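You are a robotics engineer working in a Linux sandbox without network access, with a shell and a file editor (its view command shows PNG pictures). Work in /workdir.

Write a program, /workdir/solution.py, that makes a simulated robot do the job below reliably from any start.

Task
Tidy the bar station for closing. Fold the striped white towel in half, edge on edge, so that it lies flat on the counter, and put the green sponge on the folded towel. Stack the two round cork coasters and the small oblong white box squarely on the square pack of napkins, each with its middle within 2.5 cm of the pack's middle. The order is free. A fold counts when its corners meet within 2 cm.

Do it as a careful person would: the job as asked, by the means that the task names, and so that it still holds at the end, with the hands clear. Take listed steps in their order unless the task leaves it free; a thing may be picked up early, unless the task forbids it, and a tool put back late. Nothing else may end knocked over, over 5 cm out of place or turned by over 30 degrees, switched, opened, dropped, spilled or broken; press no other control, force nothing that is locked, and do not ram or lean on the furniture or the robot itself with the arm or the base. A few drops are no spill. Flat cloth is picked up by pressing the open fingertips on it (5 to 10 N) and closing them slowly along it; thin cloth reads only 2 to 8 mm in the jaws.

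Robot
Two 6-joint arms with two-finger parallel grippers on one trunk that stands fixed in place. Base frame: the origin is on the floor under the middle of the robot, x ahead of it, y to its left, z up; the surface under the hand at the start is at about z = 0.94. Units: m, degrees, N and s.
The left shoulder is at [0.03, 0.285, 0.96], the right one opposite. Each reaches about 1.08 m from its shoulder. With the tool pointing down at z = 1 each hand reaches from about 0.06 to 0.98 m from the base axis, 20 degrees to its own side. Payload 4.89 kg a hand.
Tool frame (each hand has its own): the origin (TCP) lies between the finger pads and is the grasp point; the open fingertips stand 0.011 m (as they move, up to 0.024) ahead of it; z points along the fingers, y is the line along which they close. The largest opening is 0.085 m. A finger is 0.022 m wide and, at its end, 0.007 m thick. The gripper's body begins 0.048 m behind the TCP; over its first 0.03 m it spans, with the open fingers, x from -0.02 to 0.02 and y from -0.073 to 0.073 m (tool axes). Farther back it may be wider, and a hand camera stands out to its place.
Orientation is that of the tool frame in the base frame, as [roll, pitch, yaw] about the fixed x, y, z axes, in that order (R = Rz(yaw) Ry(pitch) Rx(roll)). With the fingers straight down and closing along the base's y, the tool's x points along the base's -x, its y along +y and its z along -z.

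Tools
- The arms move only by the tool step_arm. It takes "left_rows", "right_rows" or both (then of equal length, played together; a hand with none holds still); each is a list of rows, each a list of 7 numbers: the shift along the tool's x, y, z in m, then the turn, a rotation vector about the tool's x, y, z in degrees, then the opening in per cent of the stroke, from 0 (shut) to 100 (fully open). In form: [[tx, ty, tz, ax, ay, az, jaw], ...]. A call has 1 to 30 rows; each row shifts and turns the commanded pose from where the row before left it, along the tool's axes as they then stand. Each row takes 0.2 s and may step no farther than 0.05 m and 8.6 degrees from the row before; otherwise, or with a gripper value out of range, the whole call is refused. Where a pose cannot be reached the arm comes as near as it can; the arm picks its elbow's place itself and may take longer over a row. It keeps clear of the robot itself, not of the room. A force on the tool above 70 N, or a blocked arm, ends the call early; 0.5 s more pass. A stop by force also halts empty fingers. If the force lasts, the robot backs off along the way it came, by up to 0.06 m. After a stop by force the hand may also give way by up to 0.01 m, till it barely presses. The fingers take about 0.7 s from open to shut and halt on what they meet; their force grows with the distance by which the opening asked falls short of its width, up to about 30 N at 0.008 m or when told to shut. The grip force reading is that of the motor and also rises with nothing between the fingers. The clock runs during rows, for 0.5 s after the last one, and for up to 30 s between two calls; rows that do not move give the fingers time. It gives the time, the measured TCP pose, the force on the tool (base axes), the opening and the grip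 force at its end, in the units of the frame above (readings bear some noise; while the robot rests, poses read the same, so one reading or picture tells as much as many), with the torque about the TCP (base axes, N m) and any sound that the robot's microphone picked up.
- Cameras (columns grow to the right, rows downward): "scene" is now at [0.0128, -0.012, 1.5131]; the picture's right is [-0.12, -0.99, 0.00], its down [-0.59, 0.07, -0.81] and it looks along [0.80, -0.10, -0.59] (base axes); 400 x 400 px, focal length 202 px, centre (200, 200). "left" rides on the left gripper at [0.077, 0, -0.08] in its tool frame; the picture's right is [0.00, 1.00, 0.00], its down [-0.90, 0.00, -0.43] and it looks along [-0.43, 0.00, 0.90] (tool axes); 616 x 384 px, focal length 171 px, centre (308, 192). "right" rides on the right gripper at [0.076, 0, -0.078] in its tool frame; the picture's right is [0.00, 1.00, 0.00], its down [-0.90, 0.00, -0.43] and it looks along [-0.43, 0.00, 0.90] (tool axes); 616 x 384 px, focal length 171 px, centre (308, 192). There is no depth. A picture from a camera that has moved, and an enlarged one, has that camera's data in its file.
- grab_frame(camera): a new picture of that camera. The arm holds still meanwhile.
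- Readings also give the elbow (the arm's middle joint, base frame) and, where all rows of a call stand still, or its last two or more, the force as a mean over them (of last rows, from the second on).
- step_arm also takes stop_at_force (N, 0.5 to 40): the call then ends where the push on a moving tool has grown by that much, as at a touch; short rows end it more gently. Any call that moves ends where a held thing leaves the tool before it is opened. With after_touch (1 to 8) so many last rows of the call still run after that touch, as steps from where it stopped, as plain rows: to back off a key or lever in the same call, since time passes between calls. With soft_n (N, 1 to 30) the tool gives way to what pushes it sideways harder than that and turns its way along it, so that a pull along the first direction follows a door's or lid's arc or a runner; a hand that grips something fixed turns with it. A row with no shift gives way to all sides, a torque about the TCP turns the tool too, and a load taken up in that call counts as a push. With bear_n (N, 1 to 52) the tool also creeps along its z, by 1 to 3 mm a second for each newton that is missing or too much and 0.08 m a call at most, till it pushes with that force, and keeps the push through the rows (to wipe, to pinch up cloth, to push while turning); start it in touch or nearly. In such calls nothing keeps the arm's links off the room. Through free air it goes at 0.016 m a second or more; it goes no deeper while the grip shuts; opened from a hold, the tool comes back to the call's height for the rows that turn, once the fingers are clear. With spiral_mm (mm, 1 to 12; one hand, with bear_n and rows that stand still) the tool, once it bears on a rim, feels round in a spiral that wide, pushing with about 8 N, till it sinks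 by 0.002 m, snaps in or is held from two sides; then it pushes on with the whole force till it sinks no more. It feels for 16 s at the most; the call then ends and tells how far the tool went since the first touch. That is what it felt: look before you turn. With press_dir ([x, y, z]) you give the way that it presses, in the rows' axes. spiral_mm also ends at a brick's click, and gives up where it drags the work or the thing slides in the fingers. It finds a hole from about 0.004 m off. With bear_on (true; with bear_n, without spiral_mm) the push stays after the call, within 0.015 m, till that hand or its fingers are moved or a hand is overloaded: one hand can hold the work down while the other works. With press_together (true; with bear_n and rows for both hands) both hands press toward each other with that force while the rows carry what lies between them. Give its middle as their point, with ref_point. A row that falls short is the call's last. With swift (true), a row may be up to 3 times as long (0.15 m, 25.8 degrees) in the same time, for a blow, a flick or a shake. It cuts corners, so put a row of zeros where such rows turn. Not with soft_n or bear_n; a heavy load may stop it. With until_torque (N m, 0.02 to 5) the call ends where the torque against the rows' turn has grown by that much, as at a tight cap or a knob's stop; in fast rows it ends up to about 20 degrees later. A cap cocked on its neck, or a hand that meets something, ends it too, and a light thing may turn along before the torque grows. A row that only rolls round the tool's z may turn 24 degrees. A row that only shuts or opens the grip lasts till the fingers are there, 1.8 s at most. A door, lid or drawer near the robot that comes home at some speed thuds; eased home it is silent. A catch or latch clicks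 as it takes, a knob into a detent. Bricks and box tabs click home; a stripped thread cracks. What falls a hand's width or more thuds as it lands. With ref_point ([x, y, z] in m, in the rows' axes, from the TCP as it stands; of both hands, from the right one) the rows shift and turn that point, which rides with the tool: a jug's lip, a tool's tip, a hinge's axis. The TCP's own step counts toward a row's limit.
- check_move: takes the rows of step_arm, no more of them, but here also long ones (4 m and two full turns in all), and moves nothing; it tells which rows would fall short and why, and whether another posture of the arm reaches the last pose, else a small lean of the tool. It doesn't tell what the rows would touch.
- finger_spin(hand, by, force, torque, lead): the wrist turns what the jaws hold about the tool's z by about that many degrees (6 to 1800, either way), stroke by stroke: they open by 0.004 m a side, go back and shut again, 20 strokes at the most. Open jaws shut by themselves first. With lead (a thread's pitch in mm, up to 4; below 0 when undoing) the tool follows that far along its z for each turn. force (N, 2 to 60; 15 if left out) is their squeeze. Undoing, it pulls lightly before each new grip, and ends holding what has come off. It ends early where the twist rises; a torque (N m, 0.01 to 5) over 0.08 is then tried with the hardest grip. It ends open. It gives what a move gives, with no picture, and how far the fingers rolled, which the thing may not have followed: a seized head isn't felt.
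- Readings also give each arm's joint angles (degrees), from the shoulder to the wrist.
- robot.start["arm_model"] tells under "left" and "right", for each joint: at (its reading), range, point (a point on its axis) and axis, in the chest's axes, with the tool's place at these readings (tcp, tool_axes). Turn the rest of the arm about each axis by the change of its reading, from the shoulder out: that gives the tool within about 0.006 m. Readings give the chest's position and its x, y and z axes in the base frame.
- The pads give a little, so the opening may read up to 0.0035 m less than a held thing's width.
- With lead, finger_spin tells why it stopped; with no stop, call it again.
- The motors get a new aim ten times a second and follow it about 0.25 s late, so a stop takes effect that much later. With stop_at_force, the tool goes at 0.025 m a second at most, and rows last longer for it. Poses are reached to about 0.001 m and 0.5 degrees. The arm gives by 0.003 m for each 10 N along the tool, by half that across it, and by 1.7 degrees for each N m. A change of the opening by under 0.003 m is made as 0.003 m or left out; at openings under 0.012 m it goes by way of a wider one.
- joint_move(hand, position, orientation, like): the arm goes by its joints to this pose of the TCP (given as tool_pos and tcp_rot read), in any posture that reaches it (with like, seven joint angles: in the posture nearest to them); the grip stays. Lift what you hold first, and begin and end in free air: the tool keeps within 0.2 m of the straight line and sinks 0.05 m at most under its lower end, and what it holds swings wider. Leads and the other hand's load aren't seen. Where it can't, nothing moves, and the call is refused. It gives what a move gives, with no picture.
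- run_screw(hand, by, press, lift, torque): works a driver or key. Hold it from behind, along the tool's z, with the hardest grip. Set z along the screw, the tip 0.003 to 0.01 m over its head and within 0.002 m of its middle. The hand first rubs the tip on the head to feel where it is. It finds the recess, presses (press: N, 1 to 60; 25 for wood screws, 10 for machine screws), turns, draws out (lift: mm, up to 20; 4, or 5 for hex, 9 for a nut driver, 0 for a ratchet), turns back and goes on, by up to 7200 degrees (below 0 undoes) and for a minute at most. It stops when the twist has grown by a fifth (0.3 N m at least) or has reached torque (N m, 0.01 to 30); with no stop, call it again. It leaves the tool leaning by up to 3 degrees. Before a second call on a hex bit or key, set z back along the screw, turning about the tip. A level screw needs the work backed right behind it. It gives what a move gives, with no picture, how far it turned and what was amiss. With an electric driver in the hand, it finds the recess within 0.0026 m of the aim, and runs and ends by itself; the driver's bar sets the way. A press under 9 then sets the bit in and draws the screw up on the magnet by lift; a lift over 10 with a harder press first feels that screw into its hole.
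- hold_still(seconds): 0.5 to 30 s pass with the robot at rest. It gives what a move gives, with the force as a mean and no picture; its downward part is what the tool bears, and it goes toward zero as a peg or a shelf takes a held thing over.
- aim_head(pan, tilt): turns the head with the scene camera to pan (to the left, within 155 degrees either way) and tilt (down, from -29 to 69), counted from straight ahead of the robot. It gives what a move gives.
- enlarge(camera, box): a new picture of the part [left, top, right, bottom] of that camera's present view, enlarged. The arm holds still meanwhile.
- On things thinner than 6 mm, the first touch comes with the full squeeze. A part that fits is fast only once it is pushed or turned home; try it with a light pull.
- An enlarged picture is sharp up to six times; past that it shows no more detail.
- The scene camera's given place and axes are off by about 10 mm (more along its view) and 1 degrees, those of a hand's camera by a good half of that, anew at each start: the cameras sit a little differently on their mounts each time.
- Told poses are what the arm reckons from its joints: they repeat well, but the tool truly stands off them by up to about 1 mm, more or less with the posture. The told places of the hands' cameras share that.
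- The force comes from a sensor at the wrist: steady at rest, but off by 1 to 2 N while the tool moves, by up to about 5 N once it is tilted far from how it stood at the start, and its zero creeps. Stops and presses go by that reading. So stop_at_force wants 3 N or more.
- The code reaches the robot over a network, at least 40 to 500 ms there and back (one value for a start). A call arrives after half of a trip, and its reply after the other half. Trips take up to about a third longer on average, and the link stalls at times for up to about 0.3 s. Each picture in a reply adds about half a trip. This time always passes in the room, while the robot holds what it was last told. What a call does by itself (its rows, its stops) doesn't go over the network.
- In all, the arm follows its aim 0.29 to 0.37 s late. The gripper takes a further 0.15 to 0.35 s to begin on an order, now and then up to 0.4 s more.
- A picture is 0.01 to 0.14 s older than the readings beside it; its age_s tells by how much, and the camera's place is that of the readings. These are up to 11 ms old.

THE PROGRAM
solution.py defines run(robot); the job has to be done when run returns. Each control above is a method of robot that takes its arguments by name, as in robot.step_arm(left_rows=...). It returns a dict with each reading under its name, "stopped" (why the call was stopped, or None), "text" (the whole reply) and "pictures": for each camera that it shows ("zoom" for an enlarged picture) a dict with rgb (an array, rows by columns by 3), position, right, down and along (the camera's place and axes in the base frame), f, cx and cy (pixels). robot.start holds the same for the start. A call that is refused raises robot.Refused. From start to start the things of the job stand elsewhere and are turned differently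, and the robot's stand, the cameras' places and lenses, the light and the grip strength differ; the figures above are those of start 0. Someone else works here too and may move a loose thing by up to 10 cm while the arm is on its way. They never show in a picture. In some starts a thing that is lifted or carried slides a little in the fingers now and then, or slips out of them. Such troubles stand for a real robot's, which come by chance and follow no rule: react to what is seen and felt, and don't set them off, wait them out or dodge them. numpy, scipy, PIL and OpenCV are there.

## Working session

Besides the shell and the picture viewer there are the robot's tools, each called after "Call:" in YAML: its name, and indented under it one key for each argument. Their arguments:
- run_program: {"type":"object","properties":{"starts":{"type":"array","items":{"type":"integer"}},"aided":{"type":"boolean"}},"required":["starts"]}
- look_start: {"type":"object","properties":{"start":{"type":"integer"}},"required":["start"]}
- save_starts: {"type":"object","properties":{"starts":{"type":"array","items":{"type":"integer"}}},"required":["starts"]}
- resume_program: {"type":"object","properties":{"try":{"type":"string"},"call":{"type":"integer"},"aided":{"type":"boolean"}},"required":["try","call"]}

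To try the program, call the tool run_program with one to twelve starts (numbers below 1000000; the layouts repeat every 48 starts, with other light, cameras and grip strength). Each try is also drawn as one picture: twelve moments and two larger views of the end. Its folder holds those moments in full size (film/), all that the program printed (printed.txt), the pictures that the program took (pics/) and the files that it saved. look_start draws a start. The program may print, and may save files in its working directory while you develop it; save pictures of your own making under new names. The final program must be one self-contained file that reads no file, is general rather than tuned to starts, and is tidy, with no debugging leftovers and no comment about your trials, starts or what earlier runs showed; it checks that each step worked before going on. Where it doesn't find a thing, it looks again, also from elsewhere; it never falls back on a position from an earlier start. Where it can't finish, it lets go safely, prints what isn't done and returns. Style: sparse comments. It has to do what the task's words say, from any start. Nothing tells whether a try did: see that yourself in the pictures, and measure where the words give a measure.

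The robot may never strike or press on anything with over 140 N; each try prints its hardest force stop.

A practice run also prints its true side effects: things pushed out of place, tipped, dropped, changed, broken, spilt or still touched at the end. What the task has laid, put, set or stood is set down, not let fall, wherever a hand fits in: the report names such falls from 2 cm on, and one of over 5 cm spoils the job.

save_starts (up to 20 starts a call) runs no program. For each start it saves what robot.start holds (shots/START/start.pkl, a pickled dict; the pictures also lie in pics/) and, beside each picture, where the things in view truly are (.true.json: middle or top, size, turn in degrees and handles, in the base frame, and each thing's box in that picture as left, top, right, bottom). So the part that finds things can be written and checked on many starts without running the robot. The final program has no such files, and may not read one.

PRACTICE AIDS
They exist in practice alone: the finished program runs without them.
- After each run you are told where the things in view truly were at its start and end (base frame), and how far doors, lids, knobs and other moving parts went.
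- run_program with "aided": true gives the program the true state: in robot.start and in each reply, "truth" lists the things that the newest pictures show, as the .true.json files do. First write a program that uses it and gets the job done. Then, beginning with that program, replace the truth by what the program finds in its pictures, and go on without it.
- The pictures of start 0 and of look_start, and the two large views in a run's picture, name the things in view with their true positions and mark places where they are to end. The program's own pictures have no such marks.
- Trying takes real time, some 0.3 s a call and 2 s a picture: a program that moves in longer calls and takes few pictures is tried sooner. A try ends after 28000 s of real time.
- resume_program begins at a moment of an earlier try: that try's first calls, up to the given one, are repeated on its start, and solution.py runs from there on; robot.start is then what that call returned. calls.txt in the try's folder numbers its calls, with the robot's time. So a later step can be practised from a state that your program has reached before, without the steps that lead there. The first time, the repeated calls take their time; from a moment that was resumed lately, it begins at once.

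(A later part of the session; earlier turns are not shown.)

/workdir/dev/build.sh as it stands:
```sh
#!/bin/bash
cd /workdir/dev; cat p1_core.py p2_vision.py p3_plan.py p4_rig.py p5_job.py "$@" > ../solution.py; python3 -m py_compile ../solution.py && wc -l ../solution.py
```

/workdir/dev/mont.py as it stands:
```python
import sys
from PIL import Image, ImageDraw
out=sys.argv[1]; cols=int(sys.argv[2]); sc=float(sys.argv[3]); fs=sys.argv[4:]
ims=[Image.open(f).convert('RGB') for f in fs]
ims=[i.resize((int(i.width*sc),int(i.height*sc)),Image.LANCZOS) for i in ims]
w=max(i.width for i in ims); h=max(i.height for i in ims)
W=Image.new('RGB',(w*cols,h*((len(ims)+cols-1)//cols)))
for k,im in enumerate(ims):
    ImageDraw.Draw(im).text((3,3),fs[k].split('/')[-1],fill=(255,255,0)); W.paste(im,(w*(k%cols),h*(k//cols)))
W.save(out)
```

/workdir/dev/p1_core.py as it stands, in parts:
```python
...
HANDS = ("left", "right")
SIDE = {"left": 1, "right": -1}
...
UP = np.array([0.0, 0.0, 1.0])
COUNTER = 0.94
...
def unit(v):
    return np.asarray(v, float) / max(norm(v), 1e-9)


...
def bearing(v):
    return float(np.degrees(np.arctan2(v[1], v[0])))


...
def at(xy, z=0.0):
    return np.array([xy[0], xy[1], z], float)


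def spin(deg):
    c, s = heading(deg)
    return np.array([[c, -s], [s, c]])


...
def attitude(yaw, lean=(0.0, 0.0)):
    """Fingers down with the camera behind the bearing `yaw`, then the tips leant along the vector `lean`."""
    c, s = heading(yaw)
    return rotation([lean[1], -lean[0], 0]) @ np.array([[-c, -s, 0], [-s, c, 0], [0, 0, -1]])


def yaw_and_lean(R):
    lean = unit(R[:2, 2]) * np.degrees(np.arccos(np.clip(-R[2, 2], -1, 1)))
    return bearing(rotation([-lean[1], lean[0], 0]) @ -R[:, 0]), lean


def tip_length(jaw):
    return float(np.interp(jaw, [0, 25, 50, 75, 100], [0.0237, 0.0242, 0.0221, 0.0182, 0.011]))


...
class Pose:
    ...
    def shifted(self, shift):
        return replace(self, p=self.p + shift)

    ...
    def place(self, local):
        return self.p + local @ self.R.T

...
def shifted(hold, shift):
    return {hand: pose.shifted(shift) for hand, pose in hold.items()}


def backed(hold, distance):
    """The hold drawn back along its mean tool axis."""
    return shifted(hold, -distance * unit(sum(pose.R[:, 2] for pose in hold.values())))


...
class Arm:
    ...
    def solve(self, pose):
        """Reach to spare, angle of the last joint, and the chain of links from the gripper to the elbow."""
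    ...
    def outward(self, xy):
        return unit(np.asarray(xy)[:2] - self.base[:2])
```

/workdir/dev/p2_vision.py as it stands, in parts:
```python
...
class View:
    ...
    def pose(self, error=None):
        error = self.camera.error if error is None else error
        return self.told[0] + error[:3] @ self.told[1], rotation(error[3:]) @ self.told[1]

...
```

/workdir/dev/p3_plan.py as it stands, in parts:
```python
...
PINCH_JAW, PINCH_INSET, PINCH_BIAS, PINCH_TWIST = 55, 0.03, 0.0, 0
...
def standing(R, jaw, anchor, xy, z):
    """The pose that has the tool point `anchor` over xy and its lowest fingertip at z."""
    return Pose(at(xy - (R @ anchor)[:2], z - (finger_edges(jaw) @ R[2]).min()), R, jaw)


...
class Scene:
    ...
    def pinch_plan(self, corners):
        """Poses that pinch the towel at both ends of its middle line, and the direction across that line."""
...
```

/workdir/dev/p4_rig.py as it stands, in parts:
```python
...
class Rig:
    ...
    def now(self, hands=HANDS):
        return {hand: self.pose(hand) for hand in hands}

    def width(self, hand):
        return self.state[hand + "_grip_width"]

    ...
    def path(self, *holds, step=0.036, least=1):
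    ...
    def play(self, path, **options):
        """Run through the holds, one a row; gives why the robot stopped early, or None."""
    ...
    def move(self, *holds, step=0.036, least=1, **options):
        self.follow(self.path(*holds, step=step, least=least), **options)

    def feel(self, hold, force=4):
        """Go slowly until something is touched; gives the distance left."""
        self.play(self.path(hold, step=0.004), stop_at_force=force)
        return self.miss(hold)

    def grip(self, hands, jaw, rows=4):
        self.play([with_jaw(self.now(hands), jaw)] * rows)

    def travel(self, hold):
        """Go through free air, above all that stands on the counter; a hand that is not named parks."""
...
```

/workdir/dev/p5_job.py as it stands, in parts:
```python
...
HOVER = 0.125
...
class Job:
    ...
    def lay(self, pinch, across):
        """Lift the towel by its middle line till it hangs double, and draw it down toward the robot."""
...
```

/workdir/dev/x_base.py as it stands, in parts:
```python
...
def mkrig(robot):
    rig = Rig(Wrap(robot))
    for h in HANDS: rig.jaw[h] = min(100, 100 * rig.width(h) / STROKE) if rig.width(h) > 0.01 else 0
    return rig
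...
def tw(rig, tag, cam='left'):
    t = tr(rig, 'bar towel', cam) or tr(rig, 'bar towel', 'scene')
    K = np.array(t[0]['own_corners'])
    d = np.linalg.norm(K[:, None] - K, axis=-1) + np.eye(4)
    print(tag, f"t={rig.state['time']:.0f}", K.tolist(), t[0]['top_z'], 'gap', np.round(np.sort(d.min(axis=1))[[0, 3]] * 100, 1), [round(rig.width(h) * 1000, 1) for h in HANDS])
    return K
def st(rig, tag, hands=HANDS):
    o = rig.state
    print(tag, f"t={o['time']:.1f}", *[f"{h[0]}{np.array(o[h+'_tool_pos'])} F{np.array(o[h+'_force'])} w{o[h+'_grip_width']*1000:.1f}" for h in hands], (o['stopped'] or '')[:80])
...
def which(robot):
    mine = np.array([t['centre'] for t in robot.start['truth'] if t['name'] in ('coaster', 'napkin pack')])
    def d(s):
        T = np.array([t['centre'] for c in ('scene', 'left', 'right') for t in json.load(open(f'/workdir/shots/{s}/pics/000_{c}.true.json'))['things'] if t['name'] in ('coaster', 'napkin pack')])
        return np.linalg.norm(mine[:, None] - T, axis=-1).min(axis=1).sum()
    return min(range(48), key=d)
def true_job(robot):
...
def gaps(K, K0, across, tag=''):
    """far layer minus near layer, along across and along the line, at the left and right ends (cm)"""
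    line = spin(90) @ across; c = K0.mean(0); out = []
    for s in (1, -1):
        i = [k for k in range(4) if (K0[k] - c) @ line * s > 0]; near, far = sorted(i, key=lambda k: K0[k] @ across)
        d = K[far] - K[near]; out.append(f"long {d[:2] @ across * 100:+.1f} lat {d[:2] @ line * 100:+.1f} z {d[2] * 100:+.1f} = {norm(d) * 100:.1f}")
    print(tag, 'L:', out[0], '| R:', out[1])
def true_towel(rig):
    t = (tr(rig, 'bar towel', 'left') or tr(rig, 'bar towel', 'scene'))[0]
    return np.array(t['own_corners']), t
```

View /workdir/m1.png

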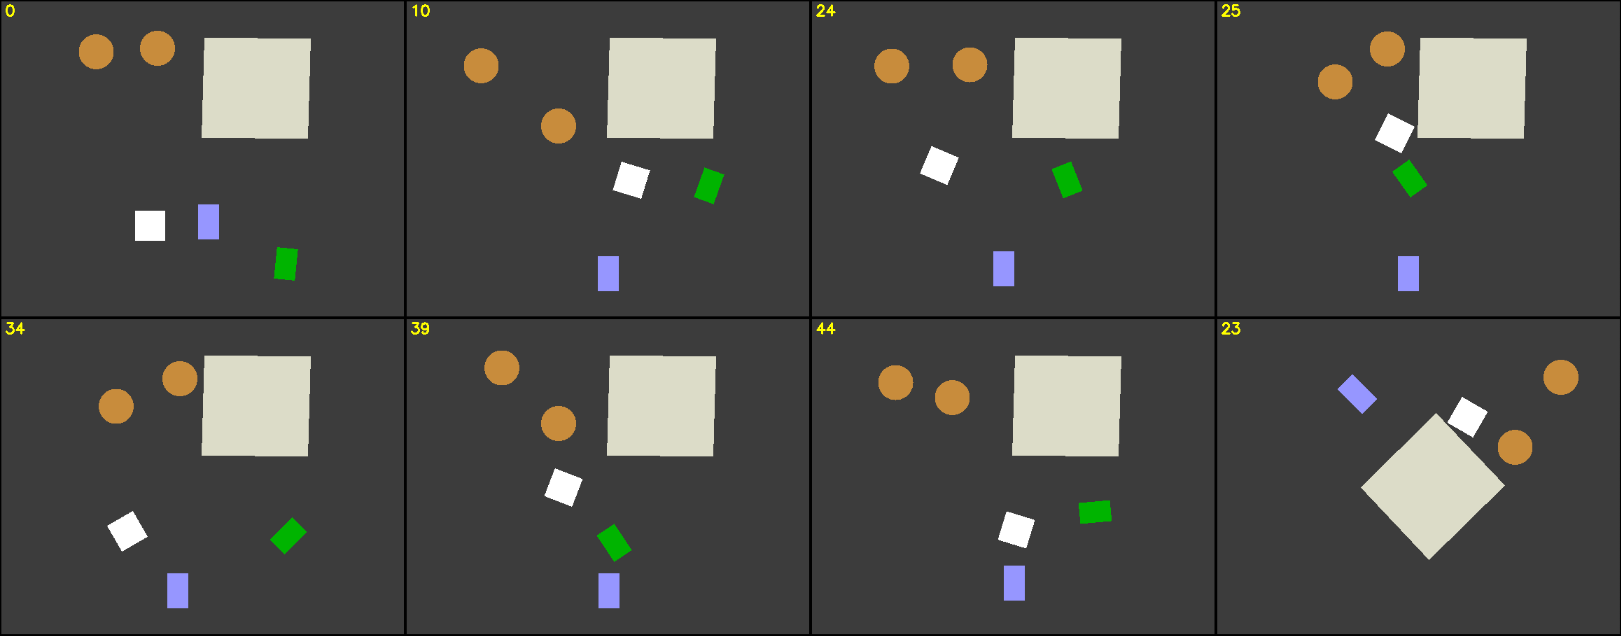

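View /workdir/m2.png

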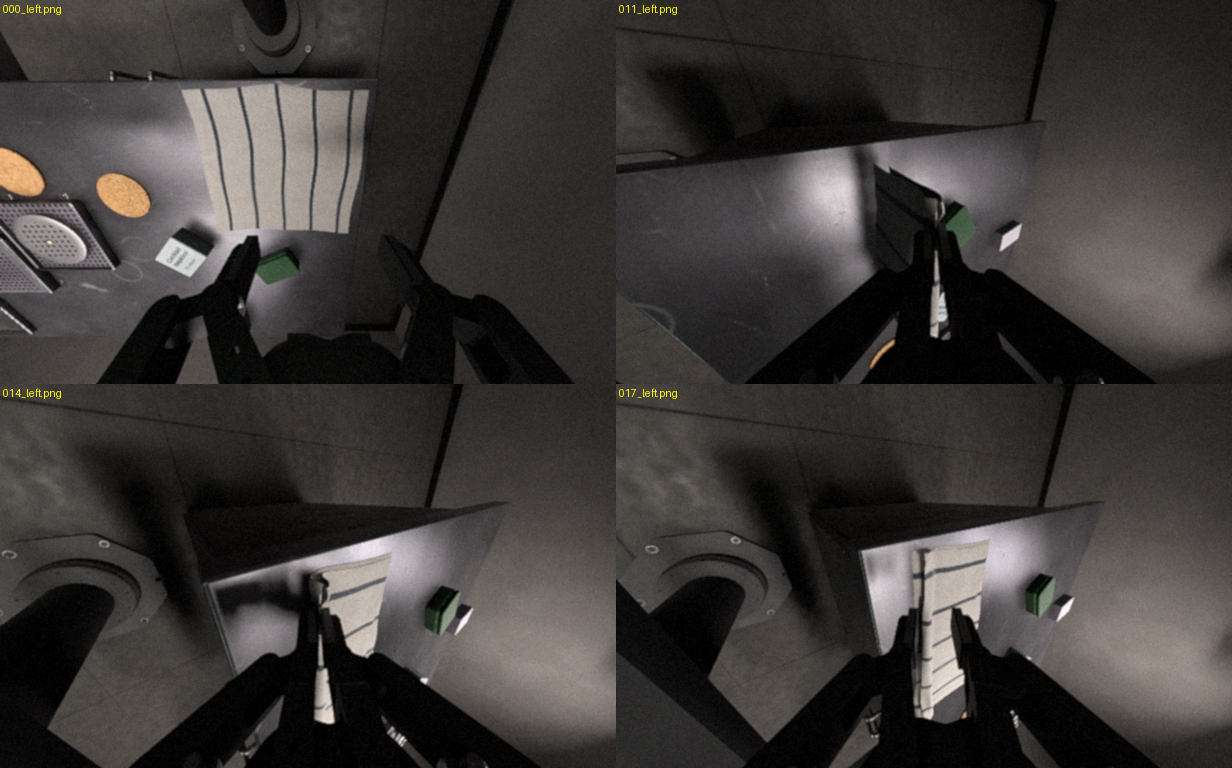

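```bash
cd /workdir/dev; cat ../runs/015_start3/calls.txt | tr '\n' ';'; cat > x1.py <<'EOF'
def run(robot):
    rig = mkrig(robot)
    pinch = rig.now(); line = unit((pinch['left'].p - pinch['right'].p)[:2]); across = spin(-90) @ line
    tip = np.array([0, 0, tip_length(0)])
    def H(d, h, lean=35, jaw=0):
        return {hand: standing(attitude(bearing(-SIDE[hand] * line), lean * across), jaw, tip, pose.place(tip)[:2] + d * across, COUNTER + h) for hand, pose in pinch.items()}
    rig.grip(HANDS, 30); tw(rig, 'open')
    rig.move(H(0, 0.003, 35, 30), H(-0.045, 0.003, 35, 30), step=0.01); tw(rig, 'combed')
    rig.move(H(-0.045, 0.06, 20, 0), H(0.02, 0.05, 10, 0), step=0.02); tw(rig, 'away')
    rig.robot.enlarge(camera='left', box=[208, 120, 408, 320])
    rig.move(H(0.02, 0.02, 10, 0), H(0, 0.008, 10, 0), H(-0.02, 0.008, 10, 0), step=0.008); tw(rig, 'stroked')
    rig.move(H(-0.02, 0.06, 10, 100), step=0.02); tw(rig, 'away')
    rig.robot.enlarge(camera='left', box=[208, 120, 408, 320])
    rig.robot.hold_still(seconds=3); tw(rig, 'later')
EOF
./build.sh x_base.py x1.py
```

```text
1 3.7 s step_arm;2 5.8 s step_arm;3 7.9 s step_arm;4 10.0 s step_arm;5 11.3 s step_arm;6 17.4 s step_arm;7 20.7 s step_arm;8 20.8 s grab_frame;9 24.9 s step_arm;10 25.0 s grab_frame;11 27.2 s step_arm;12 28.8 s step_arm;13 28.9 s grab_frame;1234 ../solution.py
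```

Call:
resume_program:
  try: "015_start3"
  call: 10
  aided: true

```text
start 3: the program ran to its end; ended at 41 s after 14 calls; force stops 0; side effects: none; picture: runs/016_start3/film.png
truly, at the start (base frame, m): bar towel middle [0.544, 0.132, 0.941], its own corners [[0.69, -0.026, 0.941], [0.692, 0.275, 0.941], [0.408, 0.283, 0.941], [0.406, -0.018, 0.943]], 100% lying open; coaster middle [0.594, -0.196, 0.943], turned -92.0 degrees; napkin pack middle [0.731, -0.099, 0.96], turned 138.0 degrees; coaster middle [0.542, -0.389, 0.943], turned 117.0 degrees; cocktail pick box middle [1.012, -0.031, 0.955], turned 90.0 degrees; sponge middle [0.78, 0.108, 0.956]; rinser plate middle [0.695, -0.388, 0.963], slid to -0.0 (shut 0.0, open 0.006); ice block middle [0.64, -0.608, 1.01], turned 85.0 degrees
truly, at the end (base frame, m): bar towel middle [0.475, 0.134, 0.943], its own corners [[0.533, -0.025, 0.943], [0.546, 0.276, 0.943], [0.551, 0.28, 0.941], [0.535, -0.021, 0.941]], 49% lying open; coaster middle [0.594, -0.196, 0.943], turned -92.0 degrees; napkin pack middle [0.731, -0.099, 0.96], turned 138.0 degrees; coaster middle [0.542, -0.389, 0.943], turned 117.0 degrees; cocktail pick box middle [1.012, -0.031, 0.955], turned 90.0 degrees; sponge middle [0.78, 0.108, 0.956]
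truly, parts that move: rinser plate slides from 0 (shut) to 6 (open) mm: -0 at the start, -0 to -0 on the way, -0 at the end
open t=27 [[0.55, -0.028, 0.943], [0.568, 0.273, 0.943], [0.573, 0.277, 0.941], [0.551, -0.024, 0.941]] 0.968 gap [0.5 0.7] [25.5, 25.5]
combed t=29 [[0.55, -0.028, 0.943], [0.568, 0.273, 0.943], [0.572, 0.277, 0.941], [0.551, -0.024, 0.941]] 0.962 gap [0.5 0.6] [25.5, 25.5]
away t=32 [[0.55, -0.028, 0.943], [0.568, 0.273, 0.943], [0.572, 0.277, 0.941], [0.551, -0.024, 0.941]] 0.962 gap [0.5 0.6] [0.0, 0.0]
stroked t=35 [[0.532, -0.025, 0.943], [0.546, 0.276, 0.943], [0.551, 0.28, 0.941], [0.535, -0.021, 0.941]] 0.957 gap [0.5 0.7] [0.0, 0.0]
away t=36 [[0.533, -0.025, 0.943], [0.546, 0.276, 0.943], [0.551, 0.28, 0.941], [0.535, -0.021, 0.941]] 0.958 gap [0.5 0.7] [85.3, 85.3]
later t=36 [[0.533, -0.025, 0.943], [0.546, 0.276, 0.943], [0.551, 0.28, 0.941], [0.535, -0.021, 0.941]] 0.958 gap [0.5 0.7] [85.3, 85.3]
```

```bash
cd /workdir; ls runs/016_start3/pics/*.png; python3 dev/mont.py m1.png 2 1.0 runs/016_start3/pics/*zoom*.png runs/016_start3/film/11*
```

```text
runs/016_start3/pics/015_left.png
runs/016_start3/pics/017_left.png
runs/016_start3/pics/019_left.png
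runs/016_start3/pics/022_left.png
runs/016_start3/pics/023_zoom.png
runs/016_start3/pics/025_left.png
runs/016_start3/pics/027_left.png
runs/016_start3/pics/028_zoom.png
runs/016_start3/pics/031_left.png
```

View /workdir/m1.png

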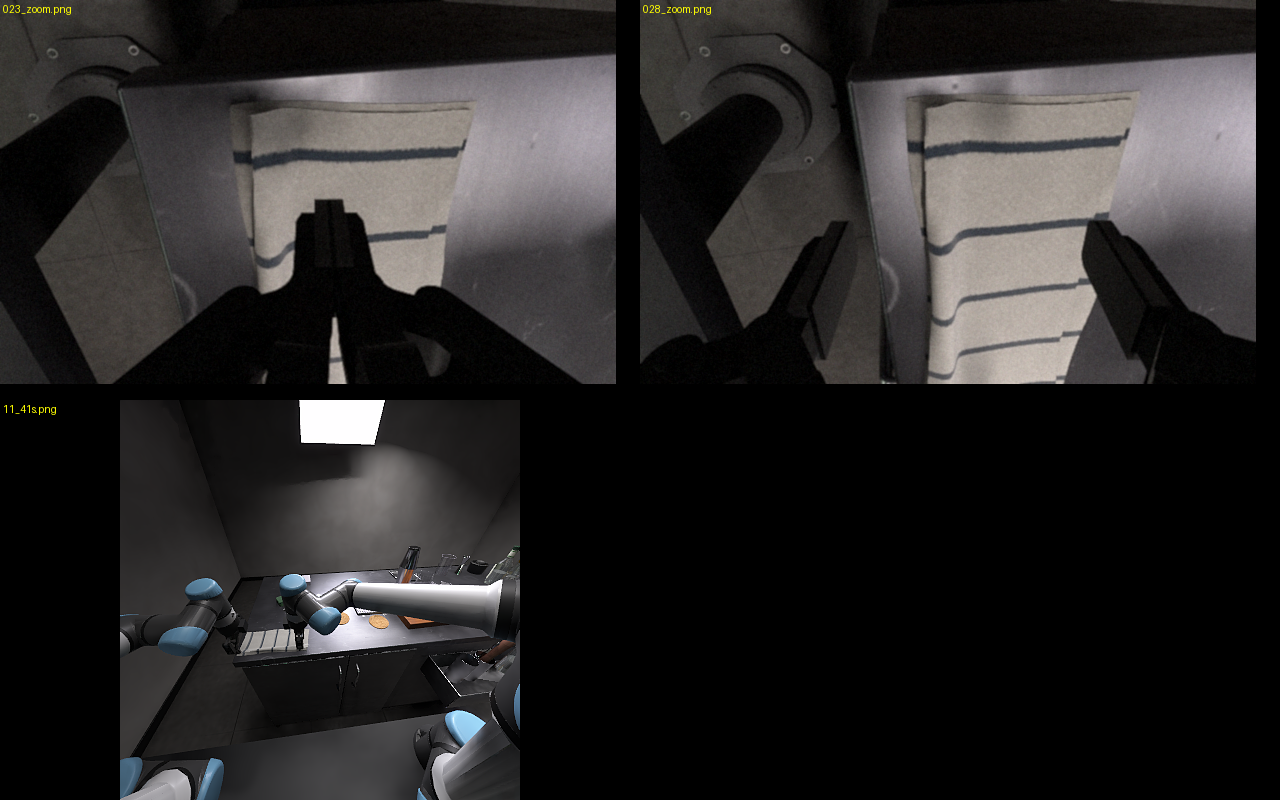

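```bash
cd /workdir; python3 - <<'EOF'
from PIL import Image
import glob
W=Image.new('RGB',(1600,1200))
for k,s in enumerate((5,8,46,33)):
    fs=sorted(glob.glob(f'runs/015_start{s}/pics/0[1-9]*left.png'))
    for j,f in enumerate(fs):
        W.paste(Image.open(f).crop((228,130,428,330)).resize((400,400),Image.LANCZOS),(400*k,400*j))
W.save('m1.png')
EOF
```

```text
(no output)
```

View /workdir/m1.png

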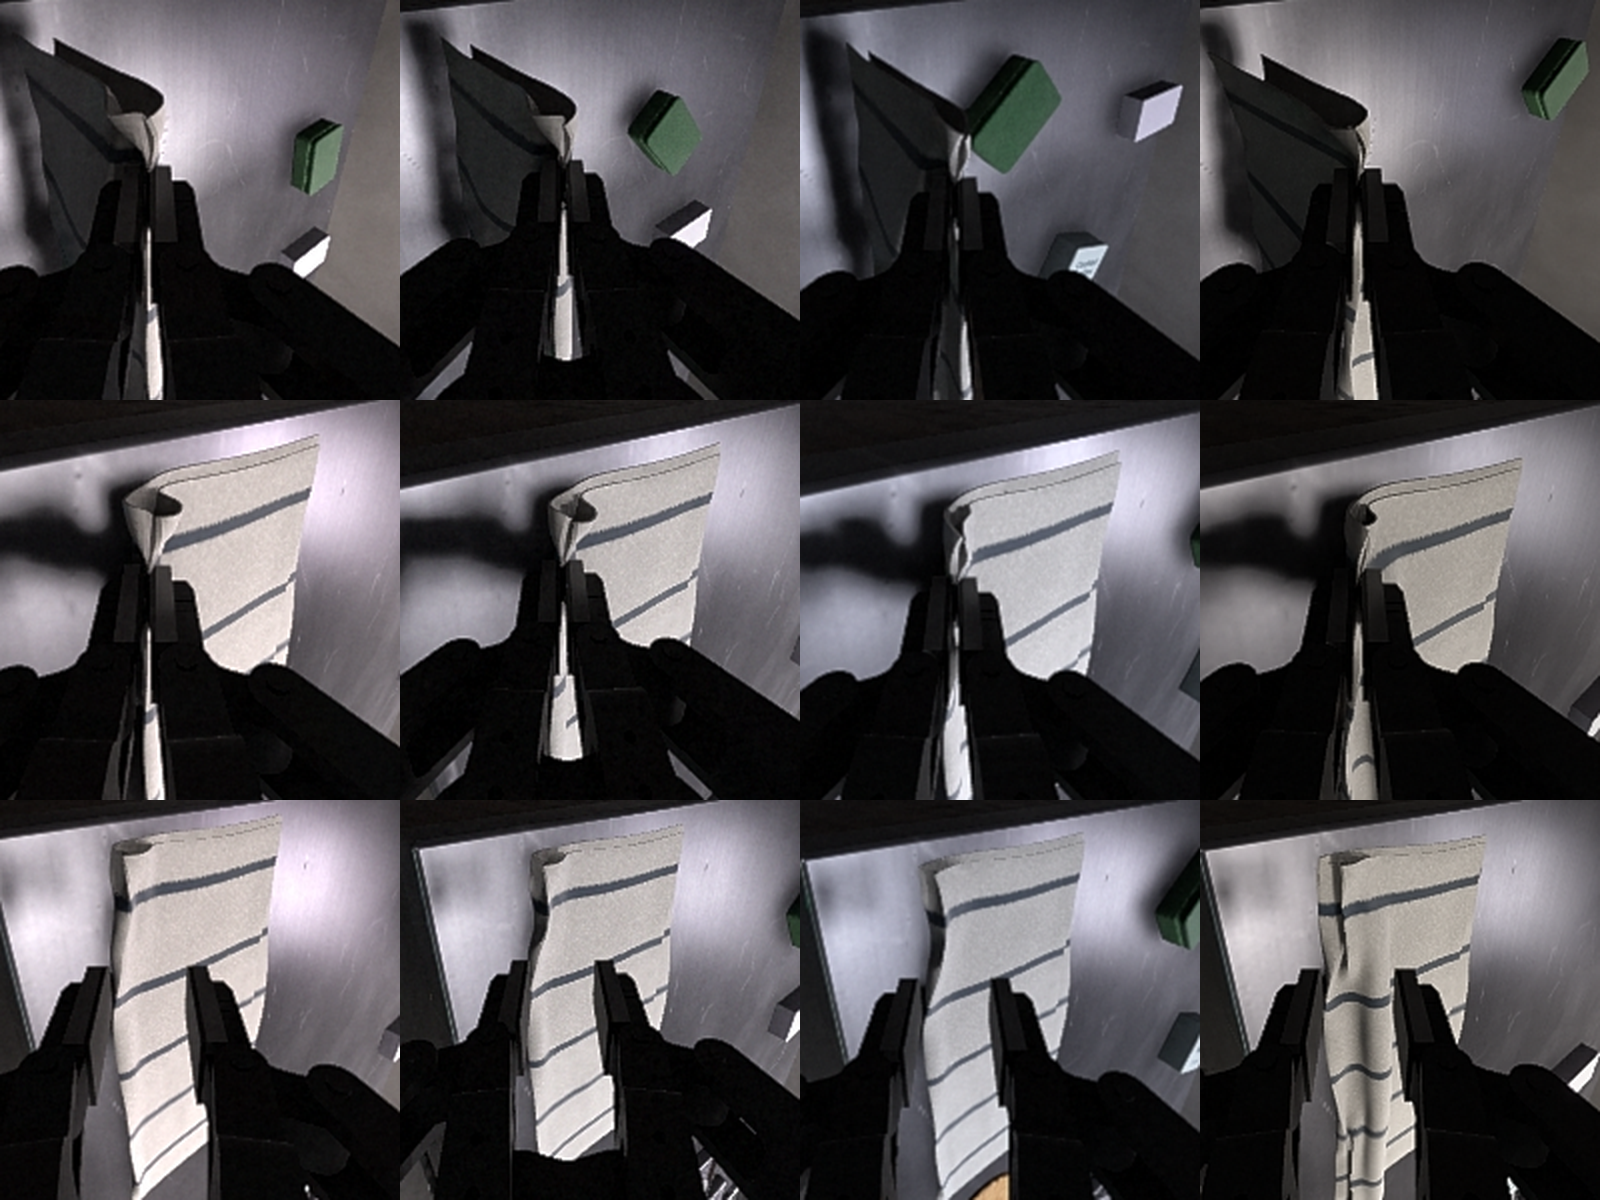

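```bash
cd /workdir/dev; cat > x2.py <<'EOF'
def pull(job, d):
    rig = job.rig; K = job.corners; near = K[np.argsort(K[:, 0])[:2]]; near = near[np.argsort(-near[:, 1])]
    hold = {}
    for hand, c in zip(HANDS, near):
        xy = c + (0.03, -SIDE[hand] * 0.04); out = rig.arms[hand].outward(xy)
        for lean in range(0, 40, 5):
            hold[hand] = standing(attitude(-90 * SIDE[hand], lean * out), 0, np.array([0, 0, 0.024]), xy, COUNTER)
            if rig.arms[hand].solve(hold[hand])[0] > 0.01: break
    rig.travel(shifted(hold, 0.05 * UP)); rig.move(shifted(hold, 0.012 * UP))
    for hand in HANDS: rig.feel({hand: hold[hand].shifted(-0.004 * UP)})
    rig.play([rig.now()] * 2 + rig.path(shifted(rig.now(), at(d)), step=0.012), bear_n=6); st(rig, 'pulled')
    rig.move(shifted(rig.now(), 0.06 * UP), step=0.02)
    K1, t = true_towel(rig); print('moved', np.round(K1[:, :2] - K, 3).tolist(), t['top_z'], t['lies_open'])
    job.corners = K1[:, :2]
def run(robot):
    global PINCH_JAW, PINCH_INSET, PINCH_TWIST, LAY_LEAN
    s = which(robot)
    PINCH_JAW, PINCH_INSET, LAY_LEAN, d = {3: (32, 0.03, 0, None), 33: (32, 0.02, 20, None), 5: (40, 0.02, 0, None), 8: (25, 0.025, 20, None), 23: (36, 0.02, 20, None),
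          0: (40, 0.02, 20, (-0.125, 0)), 10: (40, 0.02, 20, (-0.06, 0.03)), 34: (32, 0.02, 20, (-0.09, 0))}[s]
    job = true_job(robot); rig = job.rig
    if d: pull(job, d)
    K0 = job.corners
    hold, across = job.scene.pinch_plan(K0)
    print(s, PINCH_JAW, PINCH_INSET, LAY_LEAN, {h: np.round(np.hstack(yaw_and_lean(p.R))) for h, p in hold.items()})
    rig.travel(backed(hold, HOVER)); t = rig.state['time']
    job.pinch(hold); print('pinch', round(rig.state['time'] - t), [rig.width(h) for h in HANDS], [rig.state[h + '_grasp_force'] for h in HANDS])
    follow = rig.follow; n = [0]
    def f(*a, **k):
        follow(*a, **k); n[0] += 1
        if n[0] <= 2: gaps(true_towel(rig)[0], K0, across, ['', 'hang', 'down'][n[0]] + f" Fy {rig.state['left_force'][1]} {rig.state['right_force'][1]}")
    rig.follow = f
    job.lay(hold, across)
    K, t = true_towel(rig); gaps(K, K0, across, f"END top {t['top_z']} open {t['lies_open']}")
EOF
./build.sh x_base.py x2.py
```

```text
1253 ../solution.py
```

Call:
run_program:
  starts: [3,33,5,8,23,0,10,34]
  aided: true

```text
start 3: the program ran to its end; ended at 45 s after 13 calls; force stops 0; side effects: none; picture: runs/017_start3/film.png
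truly, at the start (base frame, m): bar towel middle [0.544, 0.132, 0.941], its own corners [[0.69, -0.026, 0.941], [0.692, 0.275, 0.941], [0.408, 0.283, 0.941], [0.406, -0.018, 0.943]], 100% lying open; coaster middle [0.594, -0.196, 0.943], turned -92.0 degrees; napkin pack middle [0.731, -0.099, 0.96], turned 138.0 degrees; coaster middle [0.542, -0.389, 0.943], turned 117.0 degrees; cocktail pick box middle [1.012, -0.031, 0.955], turned 90.0 degrees; sponge middle [0.78, 0.108, 0.956]; rinser plate middle [0.695, -0.388, 0.963], slid to -0.0 (shut 0.0, open 0.006); ice block middle [0.64, -0.608, 1.01], turned 85.0 degrees
truly, at the end (base frame, m): bar towel middle [0.511, 0.133, 0.942], its own corners [[0.582, -0.025, 0.942], [0.586, 0.278, 0.943], [0.578, 0.282, 0.941], [0.572, -0.019, 0.941]], 52% lying open; coaster middle [0.594, -0.196, 0.943], turned -92.0 degrees; napkin pack middle [0.731, -0.099, 0.96], turned 138.0 degrees; coaster middle [0.542, -0.389, 0.943], turned 117.0 degrees; cocktail pick box middle [1.012, -0.031, 0.955], turned 90.0 degrees; sponge middle [0.78, 0.108, 0.956]
truly, parts that move: rinser plate slides from 0 (shut) to 6 (open) mm: -0 at the start, -0 to -0 on the way, -0 at the end
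3 32 0.03 0 {'left': array([-92.,   0.,   0.]), 'right': array([88.,  0.,  0.])}
pinch 30 [0.002, 0.002] [12.9, 15.9]
hang Fy -0.8 0.6 L: long +1.9 lat -0.5 z +0.0 = 2.0 | R: long +1.0 lat -0.6 z -0.7 = 1.4
down Fy -0.1 0.2 L: long +0.8 lat -0.5 z +0.2 = 1.0 | R: long +1.1 lat -0.5 z +0.1 = 1.2
END top 0.956 open 0.52 L: long +0.8 lat -0.4 z +0.2 = 0.9 | R: long +1.0 lat -0.6 z +0.1 = 1.2

start 33: the program ran to its end; ended at 27 s after 13 calls; force stops 0; side effects: none; picture: runs/017_start33/film.png
truly, at the start (base frame, m): bar towel middle [0.594, 0.181, 0.941], its own corners [[0.74, 0.023, 0.941], [0.742, 0.325, 0.941], [0.458, 0.333, 0.941], [0.456, 0.032, 0.943]], 100% lying open; coaster middle [0.724, -0.037, 0.943], turned 93.0 degrees; napkin pack middle [0.751, -0.168, 0.96], turned 177.0 degrees; coaster middle [0.562, -0.345, 0.943], turned -102.0 degrees; cocktail pick box middle [0.921, -0.104, 0.955], turned 90.0 degrees; sponge middle [1.081, 0.215, 0.956]; rinser plate middle [0.745, -0.338, 0.963], slid to -0.0 (shut 0.0, open 0.006); ice block middle [0.69, -0.558, 1.01], turned 85.0 degrees
truly, at the end (base frame, m): bar towel middle [0.562, 0.182, 0.942], its own corners [[0.631, 0.026, 0.943], [0.631, 0.328, 0.943], [0.635, 0.329, 0.941], [0.624, 0.028, 0.941]], 52% lying open; coaster middle [0.724, -0.037, 0.943], turned 93.0 degrees; napkin pack middle [0.751, -0.168, 0.96], turned 177.0 degrees; coaster middle [0.562, -0.345, 0.943], turned -102.0 degrees; cocktail pick box middle [0.921, -0.104, 0.955], turned 90.0 degrees; sponge middle [1.081, 0.215, 0.956]
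truly, parts that move: rinser plate slides from 0 (shut) to 6 (open) mm: -0 at the start, -0 to -0 on the way, -0 at the end
33 32 0.02 20 {'left': array([-92.,   0.,   0.]), 'right': array([88.,  0.,  0.])}
pinch 11 [0.0015, 0.0024] [32.7, 19.9]
hang Fy -0.8 0.4 L: long +0.9 lat -0.1 z +0.7 = 1.1 | R: long +1.3 lat -0.5 z -0.3 = 1.4
down Fy -1.1 -0.1 L: long -0.4 lat -0.1 z +0.2 = 0.5 | R: long +0.7 lat -0.2 z +0.2 = 0.8
END top 0.956 open 0.52 L: long -0.4 lat -0.1 z +0.2 = 0.5 | R: long +0.7 lat -0.2 z +0.2 = 0.8

start 5: the program ran to its end; ended at 42 s after 13 calls; force stops 0; side effects: none; picture: runs/017_start5/film.png
truly, at the start (base frame, m): bar towel middle [0.544, 0.231, 0.941], its own corners [[0.69, 0.073, 0.941], [0.692, 0.375, 0.941], [0.408, 0.383, 0.941], [0.406, 0.082, 0.943]], 100% lying open; mixing counter top [0.76, -0.6, 0.94], turned 90.0 degrees; coaster middle [0.442, -0.037, 0.943], turned 159.0 degrees; napkin pack middle [0.738, -0.127, 0.96], turned -166.0 degrees; coaster middle [0.542, -0.199, 0.943], turned 67.0 degrees; cocktail pick box middle [1.021, -0.06, 0.955], turned 90.0 degrees; sponge middle [0.99, 0.157, 0.956]; rinser plate middle [0.695, -0.288, 0.963], slid to -0.0 (shut 0.0, open 0.006); ice block middle [0.64, -0.508, 1.01], turned 85.0 degrees; small shaker tin middle [0.775, -0.525, 1.183], turned 90.0 degrees
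truly, at the end (base frame, m): bar towel middle [0.502, 0.231, 0.943], its own corners [[0.568, 0.074, 0.943], [0.576, 0.376, 0.943], [0.575, 0.378, 0.941], [0.561, 0.077, 0.941]], 50% lying open; coaster middle [0.442, -0.037, 0.943], turned 159.0 degrees; napkin pack middle [0.738, -0.127, 0.96], turned -166.0 degrees; coaster middle [0.542, -0.199, 0.943], turned 67.0 degrees; cocktail pick box middle [1.021, -0.06, 0.955], turned 90.0 degrees; sponge middle [0.99, 0.157, 0.956]
truly, parts that move: rinser plate slides from 0 (shut) to 6 (open) mm: -0 at the start, -0 to -0 on the way, -0 at the end
5 40 0.02 0 {'left': array([-92.,   0.,   0.]), 'right': array([88.,  0.,  0.])}
pinch 23 [0.0056, 0.0019] [8.7, 45.2]
hang Fy -0.4 0.0 L: long +0.9 lat -0.6 z -0.4 = 1.2 | R: long +1.1 lat -0.8 z -0.3 = 1.4
down Fy -0.5 0.2 L: long +0.0 lat -0.2 z +0.2 = 0.3 | R: long +0.7 lat -0.3 z +0.2 = 0.8
END top 0.964 open 0.5 L: long +0.1 lat -0.2 z +0.2 = 0.3 | R: long +0.7 lat -0.3 z +0.2 = 0.8

start 8: the program ran to its end; ended at 32 s after 13 calls; force stops 0; side effects: none; picture: runs/017_start8/film.png
truly, at the start (base frame, m): bar towel middle [0.544, 0.231, 0.941], its own corners [[0.69, 0.073, 0.941], [0.692, 0.375, 0.941], [0.408, 0.383, 0.941], [0.406, 0.082, 0.943]], 100% lying open; mixing counter top [0.76, -0.6, 0.94], turned 90.0 degrees; coaster middle [0.451, -0.182, 0.943], turned 4.0 degrees; napkin pack middle [0.513, -0.023, 0.96], turned 25.0 degrees; coaster middle [0.505, -0.319, 0.943], turned -36.0 degrees; cocktail pick box middle [0.937, 0.033, 0.955], turned 90.0 degrees; sponge middle [0.865, 0.231, 0.956]; rinser plate middle [0.695, -0.288, 0.963], slid to -0.0 (shut 0.0, open 0.006); ice block middle [0.64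, -0.508, 1.01], turned 85.0 degrees; small shaker tin middle [0.775, -0.525, 1.183], turned 90.0 degrees; shaker tin middle [0.775, -0.525, 1.05], turned 90.0 degrees
truly, at the end (base frame, m): bar towel middle [0.513, 0.232, 0.942], its own corners [[0.583, 0.075, 0.942], [0.589, 0.377, 0.943], [0.582, 0.381, 0.941], [0.573, 0.079, 0.941]], 52% lying open; coaster middle [0.451, -0.182, 0.943], turned 4.0 degrees; napkin pack middle [0.513, -0.023, 0.96], turned 25.0 degrees; coaster middle [0.505, -0.319, 0.943], turned -36.0 degrees; cocktail pick box middle [0.937, 0.033, 0.955], turned 90.0 degrees; sponge middle [0.865, 0.231, 0.956]
truly, parts that move: rinser plate slides from 0 (shut) to 6 (open) mm: -0 at the start, -0 to -0 on the way, -0 at the end
8 25 0.025 20 {'left': array([-92.,   0.,   0.]), 'right': array([88.,  0.,  0.])}
pinch 16 [0.0016, 0.0019] [37.3, 38.3]
hang Fy -0.1 0.2 L: long +0.7 lat -0.3 z +0.3 = 0.8 | R: long +2.0 lat -0.5 z -0.3 = 2.1
down Fy 0.6 -0.5 L: long +0.6 lat -0.4 z +0.2 = 0.7 | R: long +1.0 lat -0.4 z +0.1 = 1.1
END top 0.956 open 0.52 L: long +0.7 lat -0.4 z +0.2 = 0.8 | R: long +1.0 lat -0.4 z +0.1 = 1.1

start 23: the program ran to its end; ended at 32 s after 13 calls; force stops 0; side effects: none; picture: runs/017_start23/film.png
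truly, at the start (base frame, m): bar towel middle [0.716, -0.017, 0.941], its own corners [[0.931, -0.026, 0.941], [0.719, 0.189, 0.941], [0.513, -0.006, 0.941], [0.724, -0.221, 0.943]], 100% lying open; coaster middle [0.833, -0.252, 0.943], turned 111.0 degrees; napkin pack middle [0.919, -0.116, 0.96], turned -30.0 degrees; coaster middle [1.033, -0.383, 0.943], turned -3.0 degrees; cocktail pick box middle [0.985, 0.199, 0.955], turned 135.0 degrees
truly, at the end (base frame, m): bar towel middle [0.688, -0.038, 0.942], its own corners [[0.848, -0.098, 0.943], [0.634, 0.114, 0.943], [0.63, 0.115, 0.941], [0.842, -0.1, 0.941]], 52% lying open; coaster middle [0.833, -0.252, 0.943], turned 111.0 degrees; napkin pack middle [0.919, -0.116, 0.96], turned -30.0 degrees; cocktail pick box middle [0.985, 0.199, 0.955], turned 135.0 degrees; sponge middle [1.03, 0.385, 0.956]
truly, parts that move: rinser plate slides from 0 (shut) to 6 (open) mm: -0 at the start, -0 to -0 on the way, -0 at the end
23 36 0.02 20 {'left': array([-47.,   0.,   0.]), 'right': array([133.,   0.,   0.])}
pinch 16 [0.0021, 0.0024] [42.5, 8.7]
hang Fy 0.1 0.4 L: long +0.2 lat -0.3 z +0.5 = 0.6 | R: long +1.1 lat -0.6 z -0.5 = 1.3
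down Fy 0.4 -0.3 L: long +0.1 lat -0.3 z +0.2 = 0.4 | R: long +0.6 lat -0.3 z +0.2 = 0.8
END top 0.958 open 0.52 L: long +0.2 lat -0.3 z +0.2 = 0.5 | R: long +0.6 lat -0.3 z +0.2 = 0.7

start 0: the program crashed; ended at 20 s after 9 calls; force stops 0; side effects: none; picture: runs/017_start0/film.png
truly, at the start (base frame, m): bar towel middle [0.956, -0.131, 0.941], its own corners [[0.81, 0.026, 0.941], [0.808, -0.275, 0.941], [1.092, -0.283, 0.941], [1.094, 0.018, 0.943]], 100% lying open; mixing counter top [0.74, 0.7, 0.94], turned -90.0 degrees; coaster middle [1.065, 0.153, 0.943], turned 76.0 degrees; napkin pack middle [0.558, 0.174, 0.96], turned -180.0 degrees; coaster middle [1.055, 0.328, 0.943], turned -45.0 degrees; cocktail pick box middle [0.57, 0.008, 0.955], turned -90.0 degrees; sponge middle [0.449, -0.214, 0.956]
truly, at the end (base frame, m): bar towel middle [0.831, -0.132, 0.941], its own corners [[0.687, 0.027, 0.941], [0.683, -0.275, 0.941], [0.966, -0.284, 0.941], [0.97, 0.017, 0.943]], 100% lying open; mixing counter top [0.74, 0.7, 0.94], turned -90.0 degrees; coaster middle [1.065, 0.153, 0.943], turned 76.0 degrees; napkin pack middle [0.558, 0.174, 0.96], turned -180.0 degrees; coaster middle [1.055, 0.328, 0.943], turned -45.0 degrees; cocktail pick box middle [0.57, 0.008, 0.955], turned -90.0 degrees; sponge middle [0.449, -0.214, 0.956]
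truly, parts that move: rinser plate slides from 0 (shut) to 6 (open) mm: -0 at the start, -0 to -0 on the way, -0 at the end
pulled t=13.0 l[ 0.715 -0.013  0.965] F[ 1.8 -0.6  9.4] w0.0 r[ 0.713 -0.234  0.965] F[ 1.3 -0.1  6.5] w0.0 
moved [[-0.123, 0.001], [-0.125, 0.0], [-0.126, -0.001], [-0.124, -0.001]] 0.943 1.0
0 40 0.02 20 {'left': array([-92.,   0.,   0.]), 'right': array([88.,  0.,  0.])}
Traceback (most recent call last):
  File "solution.py", line 1246, in run
    job.pinch(hold); print('pinch', round(rig.state['time'] - t), [rig.width(h) for h in HANDS], [rig.state[h + '_grasp_force'] for h in HANDS])
    ~~~~~~~~~^^^^^^
  File "solution.py", line 990, in pinch
    rig.move(backed(hold, 0.05), shifted(hold, 0.02 * UP), step=0.02)
    ~~~~~~~~^^^^^^^^^^^^^^^^^^^^^^^^^^^^^^^^^^^^^^^^^^^^^^^^^^^^^^^^^
  File "solution.py", line 814, in move
    self.follow(self.path(*holds, step=step, least=least), **options)
    ~~~~~~~~~~~^^^^^^^^^^^^^^^^^^^^^^^^^^^^^^^^^^^^^^^^^^^^^^^^^^^^^^
  File "solution.py", line 811, in follow
    raise Trouble(f"a move fell short: {stopped or 'the pose was not reached'}")
<run_path>.Trouble: a move fell short: the pose was not reached

start 10: the program crashed; ended at 35 s after 14 calls; force stops 0; side effects: bar towel is still touched; picture: runs/017_start10/film.png
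truly, at the start (base frame, m): bar towel middle [0.956, -0.131, 0.941], its own corners [[0.81, 0.026, 0.941], [0.808, -0.275, 0.941], [1.092, -0.283, 0.941], [1.094, 0.018, 0.943]], 100% lying open; mixing counter top [0.74, 0.7, 0.94], turned -90.0 degrees; coaster middle [0.843, 0.165, 0.943], turned -18.0 degrees; napkin pack middle [0.688, -0.043, 0.96], turned 73.0 degrees; coaster middle [1.015, 0.386, 0.943], turned -85.0 degrees; cocktail pick box middle [0.422, 0.024, 0.955], turned -90.0 degrees; sponge middle [0.672, -0.265, 0.956]; rinser plate middle [0.805, 0.388, 0.963], slid to -0.0 (shut 0.0, open 0.006)
truly, at the end (base frame, m): bar towel middle [0.897, -0.114, 0.947], its own corners [[0.762, 0.041, 0.941], [0.782, -0.261, 0.941], [0.998, -0.274, 0.941], [1.035, 0.025, 0.943]], 89% lying open; mixing counter top [0.74, 0.7, 0.94], turned -90.0 degrees; coaster middle [0.843, 0.165, 0.943], turned -18.0 degrees; napkin pack middle [0.688, -0.043, 0.96], turned 73.0 degrees; coaster middle [1.015, 0.386, 0.943], turned -85.0 degrees; cocktail pick box middle [0.422, 0.024, 0.955], turned -90.0 degrees; sponge middle [0.672, -0.265, 0.956]; rinser plate middle [0.805, 0.388, 0.963], slid to -0.0 (shut 0.0, open 0.006)
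truly, parts that move: rinser plate slides from 0 (shut) to 6 (open) mm: -0 at the start, -0 to -0 on the way, -0 at the end
pulled t=11.5 l[0.779 0.018 0.966] F[ 1.6 -1.1  8.4] w0.0 r[ 0.778 -0.205  0.965] F[ 0.8 -0.8  4.6] w0.0 
moved [[-0.058, 0.03], [-0.06, 0.03], [-0.06, 0.027], [-0.058, 0.028]] 0.943 1.0
10 40 0.02 20 {'left': array([-92.,  -1., -25.]), 'right': array([88.,  0.,  0.])}
pinch 16 [0.0072, 0.0023] [4.2, 24.7]
Traceback (most recent call last):
  File "solution.py", line 1252, in run
    job.lay(hold, across)
    ~~~~~~~^^^^^^^^^^^^^^
  File "solution.py", line 1007, in lay
    rig.follow([rig.within(hold) for hold in rig.path(shifted(rig.now(), 0.03 * UP), way[0], step=0.015)])
    ~~~~~~~~~~^^^^^^^^^^^^^^^^^^^^^^^^^^^^^^^^^^^^^^^^^^^^^^^^^^^^^^^^^^^^^^^^^^^^^^^^^^^^^^^^^^^^^^^^^^^^
  File "solution.py", line 1249, in f
    follow(*a, **k); n[0] += 1
    ~~~~~~^^^^^^^^^
  File "solution.py", line 811, in follow
    raise Trouble(f"a move fell short: {stopped or 'the pose was not reached'}")
<run_path>.Trouble: a move fell short: stopped in row 5 (left hand): the held thing left the tool; the commanded pose is now the measured one

start 34: the program ran to its end; ended at 49 s after 20 calls; force stops 0; side effects: none; picture: runs/017_start34/film.png
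truly, at the start (base frame, m): bar towel middle [0.956, -0.131, 0.941], its own corners [[0.81, 0.026, 0.941], [0.808, -0.275, 0.941], [1.092, -0.283, 0.941], [1.094, 0.018, 0.943]], 100% lying open; mixing counter top [0.74, 0.7, 0.94], turned -90.0 degrees; coaster middle [1.029, 0.089, 0.943], turned 173.0 degrees; napkin pack middle [0.593, 0.239, 0.96], turned -150.0 degrees; coaster middle [0.95, 0.271, 0.943], turned -71.0 degrees; cocktail pick box middle [0.423, 0.095, 0.955], turned -90.0 degrees; sponge middle [0.58, -0.221, 0.956]; rinser plate middle [0.805, 0.388, 0.963], slid to -0.0 (shut 0.0, open 0.006); small shaker tin middle [0.725, 0.625, 1.183], turned -90.0 degrees
truly, at the end (base frame, m): bar towel middle [0.754, -0.128, 0.942], its own corners [[0.826, 0.025, 0.941], [0.808, -0.277, 0.941], [0.822, -0.281, 0.941], [0.832, 0.021, 0.943]], 54% lying open; coaster middle [1.029, 0.089, 0.943], turned 173.0 degrees; napkin pack middle [0.593, 0.239, 0.96], turned -150.0 degrees; coaster middle [0.95, 0.271, 0.943], turned -71.0 degrees; cocktail pick box middle [0.423, 0.095, 0.955], turned -90.0 degrees; sponge middle [0.58, -0.221, 0.956]; rinser plate middle [0.805, 0.388, 0.963], slid to -0.0 (shut 0.0, open 0.006)
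truly, parts that move: rinser plate slides from 0 (shut) to 6 (open) mm: -0 at the start, -0 to -0 on the way, -0 at the end
pulled t=12.9 l[ 0.75  -0.013  0.966] F[ 1.5 -0.1  6.7] w0.0 r[ 0.749 -0.235  0.965] F[1.4 0.  5. ] w0.0 
moved [[-0.089, 0.001], [-0.089, 0.0], [-0.089, 0.0], [-0.089, 0.001]] 0.943 1.0
34 32 0.02 20 {'left': array([-92.,  -0., -15.]), 'right': array([88.,  0.,  0.])}
pinch 17 [0.0023, 0.002] [8.8, 33.6]
hang Fy 0.0 0.4 L: long +0.7 lat -0.6 z +0.0 = 0.9 | R: long +1.7 lat -0.8 z -0.4 = 1.9
down Fy -0.7 0.4 L: long +0.6 lat -0.5 z +0.2 = 0.8 | R: long +1.2 lat -0.4 z +0.0 = 1.3
END top 0.958 open 0.54 L: long +0.6 lat -0.4 z +0.2 = 0.7 | R: long +1.4 lat -0.4 z +0.0 = 1.5
```

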